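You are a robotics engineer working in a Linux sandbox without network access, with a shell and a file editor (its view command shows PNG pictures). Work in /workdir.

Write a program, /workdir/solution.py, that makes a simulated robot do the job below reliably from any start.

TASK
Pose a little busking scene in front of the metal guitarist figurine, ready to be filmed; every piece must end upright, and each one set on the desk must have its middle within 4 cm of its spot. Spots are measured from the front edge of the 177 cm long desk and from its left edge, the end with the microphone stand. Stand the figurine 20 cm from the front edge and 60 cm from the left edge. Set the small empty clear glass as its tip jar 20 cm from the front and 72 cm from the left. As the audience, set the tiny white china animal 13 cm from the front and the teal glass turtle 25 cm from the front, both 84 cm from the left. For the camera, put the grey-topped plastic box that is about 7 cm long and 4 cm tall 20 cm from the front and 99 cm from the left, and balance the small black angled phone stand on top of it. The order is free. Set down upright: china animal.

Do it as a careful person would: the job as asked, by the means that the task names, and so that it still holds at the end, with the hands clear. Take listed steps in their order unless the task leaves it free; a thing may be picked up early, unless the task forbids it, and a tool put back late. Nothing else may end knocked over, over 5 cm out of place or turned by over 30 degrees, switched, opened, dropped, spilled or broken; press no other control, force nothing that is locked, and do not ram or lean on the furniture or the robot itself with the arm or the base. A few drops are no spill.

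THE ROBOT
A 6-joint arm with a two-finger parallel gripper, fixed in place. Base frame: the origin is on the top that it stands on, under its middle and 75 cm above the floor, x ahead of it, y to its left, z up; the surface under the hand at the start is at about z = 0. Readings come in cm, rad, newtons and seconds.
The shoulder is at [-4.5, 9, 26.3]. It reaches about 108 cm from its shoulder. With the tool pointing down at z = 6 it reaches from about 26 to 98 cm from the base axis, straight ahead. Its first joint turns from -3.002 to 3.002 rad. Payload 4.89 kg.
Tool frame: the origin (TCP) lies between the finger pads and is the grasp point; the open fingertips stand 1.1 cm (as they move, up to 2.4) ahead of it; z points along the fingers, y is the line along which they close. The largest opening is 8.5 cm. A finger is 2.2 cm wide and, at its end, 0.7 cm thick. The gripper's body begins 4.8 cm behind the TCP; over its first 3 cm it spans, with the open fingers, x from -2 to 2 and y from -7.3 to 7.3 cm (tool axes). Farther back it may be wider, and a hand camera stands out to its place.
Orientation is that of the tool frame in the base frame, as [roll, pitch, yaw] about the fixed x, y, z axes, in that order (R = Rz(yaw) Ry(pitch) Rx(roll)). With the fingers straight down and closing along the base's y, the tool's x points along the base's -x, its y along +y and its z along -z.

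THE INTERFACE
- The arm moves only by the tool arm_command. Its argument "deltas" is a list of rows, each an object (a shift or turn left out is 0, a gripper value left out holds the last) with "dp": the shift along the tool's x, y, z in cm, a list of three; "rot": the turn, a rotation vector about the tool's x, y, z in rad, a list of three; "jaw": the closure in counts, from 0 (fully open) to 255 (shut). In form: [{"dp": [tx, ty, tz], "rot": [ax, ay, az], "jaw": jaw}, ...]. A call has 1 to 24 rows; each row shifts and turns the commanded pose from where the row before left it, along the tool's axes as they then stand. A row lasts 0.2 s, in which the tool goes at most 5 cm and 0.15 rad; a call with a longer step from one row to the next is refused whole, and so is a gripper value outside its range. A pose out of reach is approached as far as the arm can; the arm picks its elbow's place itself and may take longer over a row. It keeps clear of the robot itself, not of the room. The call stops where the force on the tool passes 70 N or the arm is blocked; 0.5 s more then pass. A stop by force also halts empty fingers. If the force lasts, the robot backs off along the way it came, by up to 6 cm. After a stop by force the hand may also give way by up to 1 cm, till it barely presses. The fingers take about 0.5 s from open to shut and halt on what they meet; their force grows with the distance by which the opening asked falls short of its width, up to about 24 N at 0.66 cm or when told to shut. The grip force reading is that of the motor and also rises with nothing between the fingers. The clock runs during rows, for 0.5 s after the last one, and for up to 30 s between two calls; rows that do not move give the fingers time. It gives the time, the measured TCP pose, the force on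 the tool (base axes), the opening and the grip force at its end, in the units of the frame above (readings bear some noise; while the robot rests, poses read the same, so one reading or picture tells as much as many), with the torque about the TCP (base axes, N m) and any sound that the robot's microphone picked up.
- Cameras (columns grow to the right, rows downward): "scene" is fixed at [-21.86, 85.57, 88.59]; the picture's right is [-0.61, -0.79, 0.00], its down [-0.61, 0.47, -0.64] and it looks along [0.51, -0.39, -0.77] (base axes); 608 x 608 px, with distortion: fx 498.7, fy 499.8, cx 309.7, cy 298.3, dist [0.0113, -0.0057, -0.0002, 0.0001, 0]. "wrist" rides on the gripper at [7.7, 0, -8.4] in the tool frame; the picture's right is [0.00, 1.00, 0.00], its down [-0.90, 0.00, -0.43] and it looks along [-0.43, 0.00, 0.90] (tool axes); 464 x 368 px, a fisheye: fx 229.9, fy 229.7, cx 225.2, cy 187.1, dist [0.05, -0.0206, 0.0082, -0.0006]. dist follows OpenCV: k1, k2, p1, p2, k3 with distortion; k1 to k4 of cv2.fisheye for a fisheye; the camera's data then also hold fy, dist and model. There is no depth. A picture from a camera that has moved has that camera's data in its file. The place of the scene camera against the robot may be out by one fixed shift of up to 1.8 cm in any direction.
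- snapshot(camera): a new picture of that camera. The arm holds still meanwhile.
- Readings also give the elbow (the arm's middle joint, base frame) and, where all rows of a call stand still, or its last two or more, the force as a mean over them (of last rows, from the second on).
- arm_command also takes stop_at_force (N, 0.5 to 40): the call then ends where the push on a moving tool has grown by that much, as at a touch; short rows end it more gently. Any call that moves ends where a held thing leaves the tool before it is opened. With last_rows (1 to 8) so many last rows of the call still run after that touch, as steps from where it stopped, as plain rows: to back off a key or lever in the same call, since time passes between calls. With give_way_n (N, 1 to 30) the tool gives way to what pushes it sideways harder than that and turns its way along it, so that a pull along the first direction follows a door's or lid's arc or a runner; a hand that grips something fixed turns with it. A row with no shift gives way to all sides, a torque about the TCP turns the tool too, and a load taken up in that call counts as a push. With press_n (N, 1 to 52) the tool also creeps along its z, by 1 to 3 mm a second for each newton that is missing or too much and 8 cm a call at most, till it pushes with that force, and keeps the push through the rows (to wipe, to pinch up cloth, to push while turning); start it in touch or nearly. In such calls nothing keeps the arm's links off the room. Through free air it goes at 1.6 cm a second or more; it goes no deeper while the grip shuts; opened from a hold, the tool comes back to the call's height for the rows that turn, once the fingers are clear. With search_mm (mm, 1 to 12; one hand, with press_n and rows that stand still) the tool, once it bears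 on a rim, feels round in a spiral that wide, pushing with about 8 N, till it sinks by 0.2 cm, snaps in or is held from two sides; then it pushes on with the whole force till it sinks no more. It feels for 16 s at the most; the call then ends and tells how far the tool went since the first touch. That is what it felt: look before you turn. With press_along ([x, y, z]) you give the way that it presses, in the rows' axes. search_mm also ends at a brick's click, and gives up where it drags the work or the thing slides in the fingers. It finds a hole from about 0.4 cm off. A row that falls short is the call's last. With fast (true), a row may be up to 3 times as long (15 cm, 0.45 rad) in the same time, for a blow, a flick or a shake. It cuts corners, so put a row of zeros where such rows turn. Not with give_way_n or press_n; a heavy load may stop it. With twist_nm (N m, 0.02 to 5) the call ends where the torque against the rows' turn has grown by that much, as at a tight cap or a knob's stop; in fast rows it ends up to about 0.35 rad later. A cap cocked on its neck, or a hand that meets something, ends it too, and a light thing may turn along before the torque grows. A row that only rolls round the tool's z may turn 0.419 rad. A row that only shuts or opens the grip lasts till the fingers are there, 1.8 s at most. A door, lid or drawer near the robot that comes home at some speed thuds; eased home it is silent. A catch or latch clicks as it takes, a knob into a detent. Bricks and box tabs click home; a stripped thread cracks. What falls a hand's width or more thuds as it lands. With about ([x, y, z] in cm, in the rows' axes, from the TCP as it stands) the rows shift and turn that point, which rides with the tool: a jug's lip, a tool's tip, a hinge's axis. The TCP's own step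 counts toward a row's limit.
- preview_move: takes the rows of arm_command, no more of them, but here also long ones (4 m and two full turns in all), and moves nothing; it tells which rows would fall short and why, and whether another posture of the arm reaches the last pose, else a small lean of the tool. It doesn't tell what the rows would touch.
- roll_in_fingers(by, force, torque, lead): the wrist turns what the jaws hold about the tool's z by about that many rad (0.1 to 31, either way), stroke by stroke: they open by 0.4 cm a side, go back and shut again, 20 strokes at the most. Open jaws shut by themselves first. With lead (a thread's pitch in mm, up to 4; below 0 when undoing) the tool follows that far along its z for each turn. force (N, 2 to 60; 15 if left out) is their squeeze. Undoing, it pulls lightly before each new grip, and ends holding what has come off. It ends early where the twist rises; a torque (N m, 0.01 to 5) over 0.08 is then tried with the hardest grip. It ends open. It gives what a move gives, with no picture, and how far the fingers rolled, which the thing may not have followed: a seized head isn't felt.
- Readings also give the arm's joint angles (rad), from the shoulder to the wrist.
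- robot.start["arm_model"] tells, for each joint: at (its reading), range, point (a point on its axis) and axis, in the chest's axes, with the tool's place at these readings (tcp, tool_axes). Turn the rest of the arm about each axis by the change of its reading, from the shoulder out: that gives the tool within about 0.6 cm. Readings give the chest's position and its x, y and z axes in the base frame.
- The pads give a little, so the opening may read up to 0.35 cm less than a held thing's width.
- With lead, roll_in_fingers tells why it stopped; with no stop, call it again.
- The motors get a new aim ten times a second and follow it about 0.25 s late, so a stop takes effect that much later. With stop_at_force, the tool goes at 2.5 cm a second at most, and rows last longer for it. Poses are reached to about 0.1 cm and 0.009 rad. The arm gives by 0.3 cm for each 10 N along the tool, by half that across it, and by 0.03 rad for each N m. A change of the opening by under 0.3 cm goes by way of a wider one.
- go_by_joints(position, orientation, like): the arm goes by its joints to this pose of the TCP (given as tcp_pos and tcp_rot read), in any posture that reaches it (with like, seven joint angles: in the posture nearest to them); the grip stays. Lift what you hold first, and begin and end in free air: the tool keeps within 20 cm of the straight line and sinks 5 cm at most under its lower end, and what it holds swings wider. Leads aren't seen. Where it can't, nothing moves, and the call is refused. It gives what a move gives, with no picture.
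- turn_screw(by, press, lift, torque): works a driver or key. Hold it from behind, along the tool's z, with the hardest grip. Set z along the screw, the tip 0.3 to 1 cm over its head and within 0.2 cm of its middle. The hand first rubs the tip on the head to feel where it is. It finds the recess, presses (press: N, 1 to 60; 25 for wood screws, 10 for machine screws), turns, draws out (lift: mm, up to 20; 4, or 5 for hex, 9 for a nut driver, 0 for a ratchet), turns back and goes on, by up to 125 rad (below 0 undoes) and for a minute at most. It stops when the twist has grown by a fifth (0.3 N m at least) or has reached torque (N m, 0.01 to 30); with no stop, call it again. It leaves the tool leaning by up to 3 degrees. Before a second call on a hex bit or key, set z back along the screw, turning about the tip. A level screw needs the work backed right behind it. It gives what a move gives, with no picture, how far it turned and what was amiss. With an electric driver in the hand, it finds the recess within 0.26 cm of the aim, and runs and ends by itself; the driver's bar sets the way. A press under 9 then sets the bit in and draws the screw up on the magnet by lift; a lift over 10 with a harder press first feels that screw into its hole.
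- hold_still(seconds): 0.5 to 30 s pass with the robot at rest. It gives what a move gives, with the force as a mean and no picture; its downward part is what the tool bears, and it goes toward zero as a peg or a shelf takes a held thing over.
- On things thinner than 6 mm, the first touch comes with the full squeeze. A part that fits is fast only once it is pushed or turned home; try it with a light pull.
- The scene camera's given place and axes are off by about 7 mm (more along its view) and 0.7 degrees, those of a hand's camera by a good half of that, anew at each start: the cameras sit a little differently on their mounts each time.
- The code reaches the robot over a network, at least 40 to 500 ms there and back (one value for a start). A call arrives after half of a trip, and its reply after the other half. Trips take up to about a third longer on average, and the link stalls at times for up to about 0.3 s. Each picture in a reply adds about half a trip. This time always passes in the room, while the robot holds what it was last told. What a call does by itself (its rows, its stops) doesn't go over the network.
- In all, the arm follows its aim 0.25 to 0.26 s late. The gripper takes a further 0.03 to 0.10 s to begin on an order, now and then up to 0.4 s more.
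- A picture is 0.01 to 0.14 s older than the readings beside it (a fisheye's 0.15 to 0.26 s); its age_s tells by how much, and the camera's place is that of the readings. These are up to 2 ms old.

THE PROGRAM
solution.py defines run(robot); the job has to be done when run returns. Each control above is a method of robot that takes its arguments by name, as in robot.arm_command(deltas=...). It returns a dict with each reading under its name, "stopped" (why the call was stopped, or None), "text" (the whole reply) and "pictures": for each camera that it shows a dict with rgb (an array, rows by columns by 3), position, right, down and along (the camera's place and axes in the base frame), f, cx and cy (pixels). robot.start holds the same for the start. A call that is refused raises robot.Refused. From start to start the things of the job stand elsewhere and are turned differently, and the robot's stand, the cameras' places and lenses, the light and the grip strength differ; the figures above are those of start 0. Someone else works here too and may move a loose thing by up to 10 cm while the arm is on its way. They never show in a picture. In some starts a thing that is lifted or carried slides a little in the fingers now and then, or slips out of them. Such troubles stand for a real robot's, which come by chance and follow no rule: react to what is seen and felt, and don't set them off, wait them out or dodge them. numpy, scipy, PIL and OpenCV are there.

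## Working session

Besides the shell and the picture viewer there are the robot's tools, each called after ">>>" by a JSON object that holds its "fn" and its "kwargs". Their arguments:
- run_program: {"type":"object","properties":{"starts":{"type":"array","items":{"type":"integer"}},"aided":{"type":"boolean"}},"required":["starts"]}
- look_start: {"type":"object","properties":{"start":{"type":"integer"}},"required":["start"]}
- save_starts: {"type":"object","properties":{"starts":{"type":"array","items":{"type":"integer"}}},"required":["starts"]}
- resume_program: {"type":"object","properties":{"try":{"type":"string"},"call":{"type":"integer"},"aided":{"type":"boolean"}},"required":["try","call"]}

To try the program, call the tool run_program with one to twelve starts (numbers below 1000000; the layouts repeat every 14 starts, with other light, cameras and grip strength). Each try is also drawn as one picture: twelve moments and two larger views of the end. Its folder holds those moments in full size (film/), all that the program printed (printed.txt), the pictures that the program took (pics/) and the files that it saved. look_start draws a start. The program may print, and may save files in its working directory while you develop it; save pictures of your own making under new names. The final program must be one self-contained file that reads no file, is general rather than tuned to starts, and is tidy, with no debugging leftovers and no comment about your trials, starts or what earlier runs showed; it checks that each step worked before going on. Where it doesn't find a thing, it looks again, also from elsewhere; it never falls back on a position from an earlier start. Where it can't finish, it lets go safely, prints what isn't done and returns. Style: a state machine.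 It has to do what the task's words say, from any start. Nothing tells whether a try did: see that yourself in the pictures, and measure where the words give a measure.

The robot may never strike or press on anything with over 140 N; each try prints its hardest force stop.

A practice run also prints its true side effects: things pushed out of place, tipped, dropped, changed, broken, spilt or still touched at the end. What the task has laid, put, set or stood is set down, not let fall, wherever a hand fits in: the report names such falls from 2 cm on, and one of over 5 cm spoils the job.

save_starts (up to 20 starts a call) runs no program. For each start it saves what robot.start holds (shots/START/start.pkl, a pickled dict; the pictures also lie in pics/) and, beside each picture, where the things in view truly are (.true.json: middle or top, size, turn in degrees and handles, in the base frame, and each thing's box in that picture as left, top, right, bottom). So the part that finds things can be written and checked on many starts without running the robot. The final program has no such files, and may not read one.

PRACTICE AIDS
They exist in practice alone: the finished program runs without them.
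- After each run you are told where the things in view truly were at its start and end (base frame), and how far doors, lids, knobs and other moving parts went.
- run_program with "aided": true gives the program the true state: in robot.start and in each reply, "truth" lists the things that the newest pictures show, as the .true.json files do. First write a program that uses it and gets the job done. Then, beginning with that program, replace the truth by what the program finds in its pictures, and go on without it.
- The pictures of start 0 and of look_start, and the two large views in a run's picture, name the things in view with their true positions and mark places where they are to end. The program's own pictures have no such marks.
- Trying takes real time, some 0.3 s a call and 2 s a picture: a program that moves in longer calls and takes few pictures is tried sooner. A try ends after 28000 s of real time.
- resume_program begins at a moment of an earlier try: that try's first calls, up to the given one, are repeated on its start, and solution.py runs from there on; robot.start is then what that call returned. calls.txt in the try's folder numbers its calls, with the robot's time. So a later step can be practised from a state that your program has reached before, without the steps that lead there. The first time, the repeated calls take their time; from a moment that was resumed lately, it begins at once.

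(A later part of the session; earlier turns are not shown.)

```bash
cd /workdir; wc -l src/*; cat src/00_head.py src/10_geometry.py src/20_arm.py
```

```text
   21 src/00_head.py
   73 src/10_geometry.py
  169 src/20_arm.py
   98 src/30_camera.py
   57 src/40_stereo.py
   42 src/45_desk.py
  219 src/50_things.py
  144 src/55_sight.py
  168 src/70_plan.py
  160 src/80_scene.py
  393 src/90_job.py
 1544 total
from copy import copy
from dataclasses import dataclass
from enum import Enum, auto
from functools import cached_property, lru_cache
from itertools import combinations, product

import cv2
import numpy as np
from scipy import ndimage
from scipy.optimize import least_squares
from scipy.spatial import ConvexHull, cKDTree
from scipy.spatial.transform import Rotation, Slerp

DESK_LENGTH = 177.0
CAMERA_PLACE = np.array([7.7, 0.0, -8.4])       # in the tool frame
BEST_SIGHT = np.array([-0.15, 0.0, 0.989])      # the part of the picture above the fingers, in the tool frame
OPEN_AIR = np.array([85.0, 25.0, 40.0])         # well above the scene that is to be built
STANDOFF = 8.0                                  # the hand's last straight run toward a thing
LIFT = 1.45                                     # things are raised at least this far to be carried
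SURE = 0.42                                     # the share of a thing's outline that must show in the pictures

# ---------------------------------------------------------------- geometry

X, Y, Z = np.eye(3)


def unit(v):
    v = np.asarray(v, float)
    return v / np.linalg.norm(v, axis=-1, keepdims=True)


def dot(a, b):
    return np.sum(a * b, axis=-1)


def ramp(x, zero, one):
    return np.clip((x - zero) / (one - zero), 0, 1)


def shift(v):
    """Poses are 4x4 matrices; this one only shifts."""
    v = np.asarray(v, float)
    pose = np.tile(np.eye(4), v.shape[:-1] + (1, 1))
    pose[..., :3, 3] = v
    return pose


def turn(axis, degrees):
    vec = np.radians(np.asarray(degrees, float))[..., None] * np.asarray(axis, float)
    pose = np.tile(np.eye(4), vec.shape[:-1] + (1, 1))
    pose[..., :3, :3] = Rotation.from_rotvec(vec.reshape(-1, 3)).as_matrix().reshape(vec.shape[:-1] + (3, 3))
    return pose


def place(pose):
    return pose[..., :3, 3]


def apply(pose, points):
    """Points (n, 3) moved by one pose or by each of many."""
    return np.asarray(points, float) @ np.swapaxes(pose[..., :3, :3], -1, -2) + place(pose)[..., None, :]


def heading_of(v):
    return np.degrees(np.arctan2(v[..., 1], v[..., 0]))


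def toward(heading):
    return turn(Z, heading)[..., :3, 0]


def tool_pose(position, heading, lean=0.0):
    """Fingers down, their tips leant toward the heading; the camera is on the side away from the heading."""
    return shift(position) @ turn(Z, heading) @ turn(Y, 180.0 - np.asarray(lean, float))


def spread(a, b, step):
    """Evenly spaced points from a to b, at most a step apart."""
    a, b = np.asarray(a, float), np.asarray(b, float)
    return np.linspace(a, b, int(np.ceil(np.linalg.norm(b - a) / step)) + 1)


def lattice(*axes):
    return np.stack(np.meshgrid(*axes, indexing="ij"), -1).reshape(-1, len(axes)).astype(float)


def thinned(points, cell):
    """One mean point for each occupied cell."""
    if len(points) == 0:
        return points
    _, index, count = np.unique(np.floor(points / cell), axis=0, return_inverse=True, return_counts=True)
    return np.stack([np.bincount(index.ravel(), column) for column in points.T], 1) / count[:, None]


# ---------------------------------------------------------------- the arm

FULL_OPENING = 8.5
LINK_RADIUS = 6.0


class Trouble(Exception):
    """A step did not work out; the state machine decides what follows."""


def tip_ahead(opening):
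    """How far the fingertips stand ahead of the TCP: the fingers swing on 5.7 cm links."""
    return np.sqrt(5.7 ** 2 - (opening / 2 - 0.55) ** 2) - 3.24


@lru_cache(maxsize=None)
def hand_balls(opening):
    """The hand as balls (x, y, z, radius) in the tool frame."""
    half, tip, shut = opening / 2, tip_ahead(opening), 1 - opening / FULL_OPENING
    bend = (6.3 - shut, -8.6 + 2 * shut)
    side = [(x, half + y, tip, 0.0) for x in (-1.1, 1.1) for y in (0.0, 0.7)]
    for start, end, across, radius in (
            ((half + 0.5, tip - 0.5), (half + 0.5, tip - 3.7), (-0.6, 0.0, 0.6), 0.5),
            ((half + 0.9, tip - 4.4), (half + 2.1, tip - 4.9), (-0.5, 0.5), 0.95),
            ((half + 2.1, tip - 4.9), bend, (-0.5, 0.5), 0.95),
            (bend, (3.2, -10.0), (0.0,), 1.2),
            ((half + 0.5, tip - 4.6), (1.3, -8.3), (-1.3, 1.3), 0.7)):
        side += [(x, y, z, radius) for y, z in spread(start, end, 1.6 * radius) for x in across]
    side += [(0, 1.2, -6.3, 1.5), (0, 2.2, -8.8, 1.9), (-4.3, 1.0, -9.7, 1.3), (-4.3, 1.0, -11.7, 1.3)]
    side += [(2.8 * np.cos(a), 2.8 * np.sin(a), -11.2, 1.0) for a in np.radians([18, 54, 90, 126, 162])]
    middle = [(0, 0, z, 3.95) for z in (-13, -15.5, -18, -20.5)] + [(8.0, 0, -10.2, 2.0), (5.2, 0, -11.7, 1.0)]
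    return np.vstack([side, np.array(side) * [1, -1, 1, 1], middle])


class Arm:
    """Moves the tool. Poses are given in the work frame, which becomes the desk's once that is known."""

    def __init__(self, robot):
        self.robot = robot
        self.reading = robot.start
        self.frame = np.eye(4)
        self.aim = self.pose
        model = robot.start["arm_model"]
        point, axis = np.array(model["point"]), np.array(model["axis"])
        self.pivot = np.array(robot.start["chest position"]) + point[0]
        self.upper = np.linalg.norm(np.cross(point[3] - point[1], axis[1]))
        self.fore = np.linalg.norm(np.cross(point[4] - point[3], axis[1]))
        self.side = (point[5] - point[0]) @ axis[1]
        self.wrist = (point[5] - point[6]) @ axis[5]
        self.hand = (np.array(model["tcp"]) - point[5]) @ axis[6]
        self.limits = np.delete(np.array(model["range"]), 2, axis=0)

    def adopt_frame(self, frame):
        """Work from now on in a frame that is given in the present one."""
        self.frame = self.frame @ frame
        self.aim = np.linalg.inv(frame) @ self.aim

    @property
    def pose(self):
        pose = shift(self.reading["tcp_pos"])
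        pose[:3, :3] = Rotation.from_euler("xyz", self.reading["tcp_rot"]).as_matrix()
        return np.linalg.inv(self.frame) @ pose

    @property
    def base(self):
        return apply(np.linalg.inv(self.frame), [self.pivot * [1, 1, 0]])[0]

    @property
    def opening(self):
        return self.reading["opening"]

    def posture(self, poses):
        """Joint angles, whether they are allowed, and points along the wrist and forearm, with the elbow up."""
        poses = self.frame @ poses
        x, z = poses[..., :3, 0], poses[..., :3, 2]
        centre = place(poses) - self.hand * z - self.pivot
        radius = np.hypot(centre[..., 0], centre[..., 1])
        swing = np.arctan2(centre[..., 1], centre[..., 0]) - np.arcsin(np.minimum(self.side / radius, 1))
        out = toward(np.degrees(swing))
        left = np.cross(Z, out)
        link = unit(np.cross(z, left))
        knuckle = centre - self.wrist * link
        ahead, up = dot(knuckle, out), knuckle[..., 2]
        cosine = (ahead ** 2 + up ** 2 - self.upper ** 2 - self.fore ** 2) / (2 * self.upper * self.fore)
        bend = np.arccos(np.clip(cosine, -1, 1))
        lift = np.arctan2(ahead, up) - np.arctan2(self.fore * np.sin(bend), self.upper + self.fore * np.cos(bend))
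        angles = np.stack([swing, lift, bend, lift + bend + np.arctan2(link[..., 2], dot(link, out)),
                           np.arccos(np.clip(dot(z, left), -1, 1)),
                           np.arctan2(dot(np.cross(x, link), z), -dot(link, x))], -1)
        allowed = np.all((angles > self.limits[:, 0] + 0.08) & (angles < self.limits[:, 1] - 0.08), -1)
        allowed &= (lift > -0.27) & (bend > 0.3) & (bend < 2.75) & (np.sin(angles[..., 4]) > 0.3) & (radius > 24)
        elbow = self.upper * (np.sin(lift)[..., None] * out + np.cos(lift)[..., None] * Z)
        inner = knuckle - self.side * left
        joints = np.stack([centre, knuckle, (knuckle + inner) / 2, inner, 0.8 * inner + 0.2 * elbow,
                           0.6 * inner + 0.4 * elbow], -2) + self.pivot
        return angles, allowed, apply(np.linalg.inv(self.frame), joints.reshape(-1, 3)).reshape(joints.shape)

    def can_follow(self, poses):
        angles, allowed, _ = self.posture(poses)
        return bool(np.all(allowed[1:]) and np.all(np.abs(np.diff(angles, axis=0)) < 1.0))

    def line(self, start, end, step=1.0):
        """Poses along a straight line. The tool turns about the vertical whichever way its last joint allows."""
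        x, y, z, w = Rotation.from_matrix(end[:3, :3] @ start[:3, :3].T).as_quat(canonical=True)
        short = np.degrees(2 * np.arctan2(z, w))
        rest = Rotation.from_matrix((turn(Z, -short) @ end)[:3, :3] @ start[:3, :3].T).as_rotvec(degrees=True)
        way = place(end) - place(start)
        for spin in (short, short - np.copysign(360, short)):
            length = max(np.linalg.norm(way), (abs(spin) + np.linalg.norm(rest)) / 2.0, 1e-6)
            part = np.linspace(0, 1, int(np.ceil(length / step)) + 1)
            poses = turn(Z, spin * part) @ turn(rest, part) @ start
            poses[:, :3, 3] = place(start) + part[:, None] * way
            if self.can_follow(poses):
                return poses
        return None

    def send(self, rows, **options):
        """Runs rows of steps and returns whether they were cut short."""
        for first in range(0, len(rows), 24):
            try:
                self.reading = self.robot.arm_command(deltas=rows[first:first + 24], **options)
            except self.robot.Refused as refusal:
                self.aim = self.pose
                raise Trouble(f"a move was refused: {refusal}")
            if self.reading["stopped"] or any(key.startswith("out of reach") for key in self.reading):
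                self.aim = self.pose
                return True
        return False

    def rows_through(self, poses):
        steps = np.linalg.inv(np.concatenate([self.aim[None], poses[:-1]])) @ poses
        return [{"dp": place(step).tolist(), "rot": Rotation.from_matrix(step[:3, :3]).as_rotvec().tolist()}
                for step in steps]

    def approves(self, legs):
        """Whether the robot itself finds that it can follow these legs without meeting its own body."""
        poses, corners = np.concatenate(legs), np.cumsum([len(leg) for leg in legs]) - 1
        between = np.linspace(0, len(poses) - 1, max(25 - len(corners), 2)).astype(int)[1:]
        try:
            answer = self.robot.preview_move(deltas=self.rows_through(poses[np.union1d(corners, between)])[:24])
        except self.robot.Refused:
            return False
        return "would fall short" not in answer

    def follow(self, poses, speed, **options):
        """Follows closely spaced poses at up to `speed` cm a row, starting and ending gently."""
        steps = np.linalg.inv(poses[:-1]) @ poses[1:]
        turned = Rotation.from_matrix(steps[:, :3, :3]).magnitude()
        run = np.r_[0, np.cumsum(np.maximum(np.linalg.norm(place(steps), axis=1), turned * 32) + 1e-9)]
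        paces = np.minimum(speed, 0.5 * 1.7 ** np.arange(400.0).clip(0, 10))
        count = next(n for n in range(1, 400) if np.minimum(paces[:n], paces[:n][::-1]).sum() >= run[-1] or n == 399)
        marks = np.cumsum(np.minimum(paces[:count], paces[:count][::-1]))
        marks = np.minimum(marks * run[-1] / marks[-1], run[-1])
        stops = shift(np.stack([np.interp(marks, run, column) for column in place(poses).T], 1))
        stops[:, :3, :3] = Slerp(run, Rotation.from_matrix(poses[:, :3, :3]))(marks).as_matrix()
        rows, self.aim = self.rows_through(stops), poses[-1]
        return self.send(rows + [{}, {}], **options)

    def slide(self, way, speed, **options):
        """Shifts the tool without turning it."""
        return self.follow(np.stack([self.aim, shift(way) @ self.aim]), speed, **options)

    def set_opening(self, opening, step=FULL_OPENING):
        """Moves the fingers, by about `step` a row."""
        widths = np.linspace(self.opening, opening, max(int(abs(opening - self.opening) / step), 1) + 1)[1:]
        self.send([{"jaw": float(np.interp(width, [0, 2.53, 5.2, FULL_OPENING], [255, 180, 100, 0]))}
                   for width in widths])
```

```bash
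cd /workdir; cat src/90_job.py
```

```text
# ---------------------------------------------------------------- the state machine

MAX_TRIES = 10
FREE_SPEED, CARRY_SPEED = 4.5, 2.0      # cm a row


class State(Enum):
    FIND_FRONT = auto()
    FIND_LEFT = auto()
    SURVEY = auto()
    CHOOSE = auto()
    SEARCH = auto()
    STUDY = auto()
    REACH = auto()
    APPROACH = auto()
    GRASP = auto()
    LIFT = auto()
    CARRY = auto()
    SET_DOWN = auto()
    RELEASE = auto()
    REVIEW = auto()
    RECOVER = auto()
    FINISH = auto()
    DONE = auto()


class Job:
    """Each state is the method of its name: it does one step, checks it and returns the next state."""

    def __init__(self, robot):
        self.arm = Arm(robot)
        self.scene = Scene(self.arm)
        self.thing = self.plan = self.grip = self.asked = None
        self.start, self.to_park, self.reviewed = self.arm.aim, False, False
        self.resume, self.troubles, self.wariness = State.FIND_FRONT, 0, 0.0

    def run(self):
        state = State.FIND_FRONT
        while state is not State.DONE:
            try:
                state = getattr(self, state.name.lower())()
            except Trouble as trouble:
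                print(f"{state.name.lower()}: {trouble}")
                self.troubles += 1
                state = State.DONE if state is State.FINISH else State.RECOVER

    # -- shared moves

    def empty_route(self, pose, opening=FULL_OPENING):
        return self.scene.obstacles().route(self.arm.aim, pose, hand_balls(opening), 2.0 + self.wariness)

    def travel(self, legs, speed):
        for poses in legs:
            if self.arm.follow(poses, speed):
                self.wariness = min(self.wariness + 1.0, 3.0)
                self.arm.slide(-2 * unit(place(poses[-1] - poses[0]) + 1e-6 * Z), 0.5, stop_at_force=8)
                raise Trouble("the move was stopped on its way")

    def look(self, stations):
        """A picture from each eye toward its target, as far as the arm gets there."""
        if self.arm.opening < FULL_OPENING - 0.3:
            self.rise()
            self.arm.set_opening(FULL_OPENING)
        views = []
        for eye, target in np.array(stations, float):
            poses = self.scene.obstacles().viewpoints(eye, target, hand_balls(FULL_OPENING))
            legs = next(filter(self.arm.approves, filter(None, map(self.empty_route, poses[:4]))), None)
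            if legs:
                self.travel(legs, FREE_SPEED)
                views.append(self.scene.picture())
        return views

    def rise(self):
        """Draws the hand back along its fingers till it has room to open."""
        poses = self.arm.aim @ shift(np.outer([0, 3, 6, 9, 12], -Z))
        room = self.scene.obstacles().clearance(poses, hand_balls(FULL_OPENING), 1.5)
        if np.argmax(room) > 0:
            self.arm.slide(place(poses[np.argmax(room)] - poses[0]), 1.5)

    # -- finding the desk and the things

    def find_front(self):
        """Looks all round from where the hand starts; each further time from a little nearer the robot."""
        arm, scene, under_hand = self.arm, self.scene, place(self.start) * [1, 1, 0]
        station = shift(6 * self.troubles * unit(arm.base - under_hand)) @ self.start
        for spin in (0, 90, 180, 270):
            poses = arm.line(arm.aim, station @ turn(Z, spin))
            if poses is not None:
                self.travel([poses], FREE_SPEED)
                scene.picture()
        scene.calibrate()
        frame = scene.front_frame(under_hand)
        if frame is None:
            raise Trouble("the desk's front edge is not to be seen")
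        scene.adopt_frame(frame)
        self.resume = State.FIND_LEFT
        return State.FIND_LEFT

    def find_left(self):
        base, front = self.arm.base[0], 14 - 4 * self.troubles
        self.look([((base - left, front, 45), (base - left - aside, 18, 0))
                   for left, aside in ((30, 0), (44, 0), (58, 0), (72, 8), (86, 16))])
        self.scene.calibrate()
        frame = self.scene.corner_frame()
        if frame is None:
            raise Trouble("the desk's left edge is not to be seen")
        self.scene.adopt_frame(frame)
        self.resume = State.SURVEY
        return State.SURVEY

    def survey(self):
        """Maps the desk and the shelf and looks for all the things."""
        scene, again = self.scene, self.resume is State.CHOOSE
        first = len(scene.views) if again else 0
        self.look([((u, v, 45), (u, v + 2, 0)) for v in (14, 34)[not again:] for u in (58, 72, 86, 100, 114)]
                  + [((u, v, z), (u - 6, 74, 28)) for u, v, z in ((104, 46, 56), (93, 48, 48), (82, 46, 56),
                                                                  (71, 48, 48), (62, 42, 56), (58, 36, 47))])
        scene.calibrate()
        views = scene.views[first:]
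        for thing in scene.things:
            if not thing.shelved and thing.pose is None:
                scene.find(thing, views)
        scene.scan(views, 20, 0.6, lambda points: np.linalg.norm((points - self.arm.base)[:, :2], axis=1) > 12)
        for thing in scene.things:
            thing.studied = False
            if thing.shelved and thing.pose is None:
                scene.find(thing, views)
        self.resume = State.CHOOSE
        return State.CHOOSE

    def choose(self):
        """Lost things come first, then those on the desk from left to right, then those on the shelf."""
        scene = self.scene
        left = [thing for thing in sorted(scene.things, key=lambda thing: (thing.shelved, thing.spot[0]))
                if not scene.is_placed(thing) and thing.tries < MAX_TRIES]
        lost = [thing for thing in left if thing.pose is None]
        if not scene.is_placed(scene.named("box")):
            left = [thing for thing in left if thing.name != "phone stand"]
        if not lost and not left:
            return State.FINISH if self.reviewed else State.REVIEW
        self.reviewed, self.thing = False, (lost + left)[0]
        if lost:
            return State.SEARCH
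        thing = self.thing
        self.to_park = thing.support > 10 and not thing.upright
        return State.REACH if thing.studied or thing.upright and thing.support < 10 else State.STUDY

    def search(self):
        """Looks for a thing round the place where it last was; failing that, everywhere."""
        thing = self.thing
        if thing.last_pose is not None:
            last = place(thing.last_pose)
            if last[2] > 10:
                self.scene.find(thing, self.look_closely(last + 1.5 * Z), last, 12)
            if thing.pose is None:
                below = np.array([last[0], min(last[1], 50), 0])
                eyes = below + 10 * toward([0, 90, 180, 270]) + (thing.height + 26) * Z
                self.scene.find(thing, self.look([(eye, below) for eye in eyes]), below, 16)
        if thing.pose is not None:
            return State.CHOOSE
        thing.tries += 2
        return State.SURVEY

    def look_closely(self, target):
        """Pictures of a place on the shelf from before it, or of one on the desk from all round."""
        offsets = 9 * toward(np.arange(0, 360, 60)) + (15 + self.thing.radius) * Z
        if target[2] > 10:
            offsets = (14, -9, 25), (7, -9, 25), (0, -9, 25), (-6, -9, 25), (-2, -15, 18), (5, -15, 18), (12, -15, 18)
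        return self.look([(target + offset, target) for offset in offsets])

    def study(self):
        """Looks at a thing from near by and maps its surroundings finely."""
        scene, thing, target = self.scene, self.thing, self.thing.centre
        views = self.look_closely(target)
        scene.calibrate()
        scene.find(thing, views, target, 4)
        if thing.pose is not None:
            scene.scan(views, 13, 0.3, lambda points: np.linalg.norm(points - target, axis=1) < 20)
            scene.drop_specks(thing)
            thing.studied = True
        return State.CHOOSE

    # -- moving one thing

    def way_up(self, pose, plan):
        floor = apply(pose @ np.linalg.inv(plan.grasp), self.thing.corners)[:, 2].min()
        return self.scene.obstacles(self.thing, floor).way_up(pose, plan.load)

    def carry_route(self, start, plan):
        end = shift(plan.sag * Z) @ self.way_up(plan.put, plan)[-1]
        return self.scene.obstacles(self.thing).route(start, end, plan.load, 1.2 + self.wariness)

    def lower_onto(self, pose):
        """Goes gently down to a pose and a little beyond; tells whether something was felt."""
        way = self.way_up(pose, self.plan)[::-1]
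        way = way[(place(way - pose)[:, 2] > 0.8) & (place(way - self.arm.aim)[:, 2] < 0)]
        path = np.concatenate([self.arm.aim[None], way, shift([0.6 * Z, -0.9 * Z]) @ pose])
        return self.arm.follow(path, 0.2, stop_at_force=2.5)

    def reach(self):
        """Plans the whole move, brings the hand before the thing and looks whether all is still as planned."""
        arm, scene, thing = self.arm, self.scene, self.thing
        thing.tries += 1
        self.rise()
        goals = scene.parking(thing) if self.to_park else scene.goals(thing)
        for plan in plans_for(thing, *goals, scene.obstacles(thing, thing.support), scene.obstacles(thing)):
            onward = self.carry_route(self.way_up(plan.pick, plan)[-1], plan)
            legs = onward and self.empty_route(plan.pick @ shift(-STANDOFF * Z), plan.opening)
            if legs and arm.approves([*legs, plan.pick[None], *onward, plan.put[None]]):
                break
        else:
            return self.make_room()
        self.plan = plan
        arm.set_opening(plan.opening)
        self.travel(legs, FREE_SPEED)
        return State.APPROACH if self.still_as_planned() else State.CHOOSE

    def still_as_planned(self):
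        if self.scene.unchanged(self.scene.picture(), self.thing):
            self.plan.pick = self.thing.pose @ self.plan.grasp
            return True
        print(f"something near the {self.thing.name} is no longer where it was")
        return False

    def approach(self):
        """Brings the fingertips to just before the thing and takes a last look."""
        arm, thing, grasp = self.arm, self.thing, self.plan.grasp
        short = tip_ahead(self.plan.opening) + 0.8 - apply(np.linalg.inv(grasp), thing.corners)[:, 2].min()
        self.feel_toward(self.plan.pick @ shift(-min(short, STANDOFF - 1) * Z), 0.5)
        if self.still_as_planned():
            return State.GRASP
        arm.slide((short - STANDOFF) * arm.aim[:3, 2], 1.5)
        return State.CHOOSE

    def feel_toward(self, pose, speed):
        """Moves in gently, first sideways onto the line of the fingers; it counts as there if it all but gets there."""
        arm = self.arm
        way, ahead = place(pose - arm.pose), pose[:3, 2]
        path = shift([0 * Z, way - 0.8 * (way @ ahead) * ahead, way]) @ arm.aim
        if arm.follow(path, speed, stop_at_force=4) and np.linalg.norm(place(pose - arm.pose)) > 0.35:
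            self.thing.failed += (self.plan.grasp,)
            self.back_out()
            raise Trouble(f"the fingers met something on their way to the {self.thing.name}")

    def make_room(self):
        """With no way to move a thing, parks the one that is in its way or else looks at it anew."""
        thing = self.thing
        print(f"there is no room to move the {thing.name}")

        def apart(other):
            return min(np.linalg.norm(other.centre[:2] - where) for where in (thing.centre[:2], thing.spot))

        near = [other for other in self.scene.known(thing)
                if apart(other) < 11 and not self.scene.is_placed(other) and other.tries < MAX_TRIES]
        if near and not self.to_park:
            self.thing, self.to_park = min(near, key=apart), True
            return State.REACH
        return State.STUDY

    def close_on(self, width):
        """Closes in small steps till the fingers halt on something; tells whether they did."""
        for self.asked in np.maximum(width - self.thing.squeeze - np.array([0, 0.35, 0.7]), 0.4):
            self.arm.set_opening(self.asked, 0.35)
            self.grip = self.arm.opening
            if self.grip > self.asked + 0.4 * self.thing.squeeze:
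                return True
        return False

    def grasp(self):
        """The first closing turns a tiny thing and pushes it on a little, so that is let settle and taken anew."""
        arm, thing, plan = self.arm, self.thing, self.plan
        self.feel_toward(plan.pick, 0.3)
        halted = self.close_on(plan.width)
        if halted and thing.tiny:
            arm.set_opening(self.grip + 0.45)
            arm.slide(0.15 * arm.aim[:3, 2], 0.2, stop_at_force=4)
            halted = self.close_on(self.grip + 0.1)
        if not halted or abs(self.grip - plan.width) > 0.8:
            thing.failed += (plan.grasp,)
            self.back_out()
            raise Trouble(f"the fingers did not close on the {thing.name} as they should")
        return State.LIFT

    def back_out(self):
        """Opens and leaves along the fingers; where the thing now is has to be seen anew."""
        held, self.grip = self.grip is not None, None
        if held:
            self.arm.set_opening(self.plan.opening, 0.6)
        self.scene.lose(self.thing, self.arm.aim @ np.linalg.inv(self.plan.grasp) if held else None)
        self.arm.slide(-STANDOFF * self.arm.aim[:3, 2], 1.5)

    def still_holds(self):
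        """Whether the thing is between the fingers; if they have crept together, they close on to feel for it."""
        if self.grip is None:
            return False
        firm = self.arm.opening > self.asked + np.clip((self.grip - self.asked) / 2, 0.15, 0.3)
        return firm or self.close_on(self.asked + self.thing.squeeze - 0.35)

    def lift(self):
        arm, plan = self.arm, self.plan
        stopped = arm.follow(self.way_up(arm.aim, plan), 0.4, stop_at_force=15)
        slid, held = arm.opening < self.grip - 0.25, self.still_holds()
        if stopped or slid or not held:
            if held:
                self.lower_onto(plan.pick)
            self.back_out()
            raise Trouble(f"the {self.thing.name} did not come up with the hand")
        return State.CARRY

    def carry(self):
        """Low over the desk the hand goes by feel: a thing that slides down in the fingers and drags is raised."""
        arm, thing, plan = self.arm, self.thing, self.plan
        legs = self.carry_route(arm.aim, plan)
        if legs is None:
            raise Trouble(f"there is no way to carry the {thing.name}")
        for poses in legs:
            low = plan.sag < 2 and apply(poses, plan.load[:, :3])[..., 2].min(-1).max() < 2.5 + plan.sag
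            stopped = arm.follow(poses, 1.0, stop_at_force=2.5) if low else arm.follow(poses, CARRY_SPEED)
            if not self.still_holds():
                self.back_out()
                raise Trouble(f"the {thing.name} slipped out of the fingers")
            if stopped and low:
                plan.sag += 1.2
                arm.slide(1.2 * Z, 0.4)
                return State.CARRY
            if stopped:
                raise Trouble(f"the {thing.name} met something on its way")
        thing.pose = arm.pose @ np.linalg.inv(plan.grasp)
        if not self.spot_is_ready():
            raise Trouble(f"the spot for the {thing.name} is no longer ready")
        return State.SET_DOWN

    def spot_is_ready(self):
        """Looks from over the spot whether something has been moved, and if so whether that matters."""
        scene, thing, plan, view = self.scene, self.thing, self.plan, self.scene.picture()
        if scene.unchanged(view, held=thing) or plan.put is plan.pick:
            return True
        for other in scene.things:
            if other.pose is None and other.last_pose is not None:
                scene.find(other, [view], place(other.last_pose), 12)
        clear = scene.obstacles(thing).distance(self.arm.aim, plan.load, 1.0) > 0.2
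        box, over = scene.named("box"), plan.put @ np.linalg.inv(plan.grasp)
        return clear and (place(over)[2] < 3 or box.upright and np.linalg.norm(place(over - box.pose)[:2]) < 1)

    def set_down(self):
        if not self.lower_onto(self.plan.put) and self.still_holds():
            self.arm.slide((LIFT + 0.9) * Z, 0.5)
            raise Trouble(f"nothing was felt under the {self.thing.name}")
        return State.RELEASE

    def release(self):
        arm, thing = self.arm, self.thing
        thing.pose, thing.studied, thing.alarms = self.plan.put @ np.linalg.inv(self.plan.grasp), False, 0
        arm.set_opening(self.plan.opening, 0.4)
        self.grip = None
        if arm.slide(-STANDOFF * arm.aim[:3, 2], 1.2):
            raise Trouble(f"the hand was stopped as it left the {thing.name}")
        self.scene.unchanged(self.scene.picture(), thing)
        return State.CHOOSE

    # -- endings

    def review(self):
        views = self.look([((u, v, 38), (u, 20, 3)) for u, v in ((100, 12), (90, 30), (78, 10), (66, 28))])
        for thing in self.scene.known():
            if thing.support < 10:
                self.scene.find(thing, views, place(thing.pose), 5)
        self.reviewed = True
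        return State.CHOOSE

    def recover(self):
        """Takes a held thing back to where it came from, or failing that sets it down right below."""
        held = self.still_holds()
        if held and self.plan.put is not self.plan.pick:
            self.plan.put = self.plan.pick
            return State.CARRY
        if self.grip is not None:
            if held:
                self.arm.slide(-place(self.arm.aim)[2] * Z, 0.3, stop_at_force=2.5)
            self.back_out()
        return self.resume if self.troubles < (25 if self.resume is State.CHOOSE else 4) else State.FINISH

    def finish(self):
        undone = [thing.name for thing in self.scene.things if not self.scene.is_placed(thing)]
        print(f"not done: {', '.join(undone)}" if undone else "the scene is set")
        if self.resume is State.CHOOSE:
            self.rise()
        return State.DONE


def run(robot):
    Job(robot).run()
```

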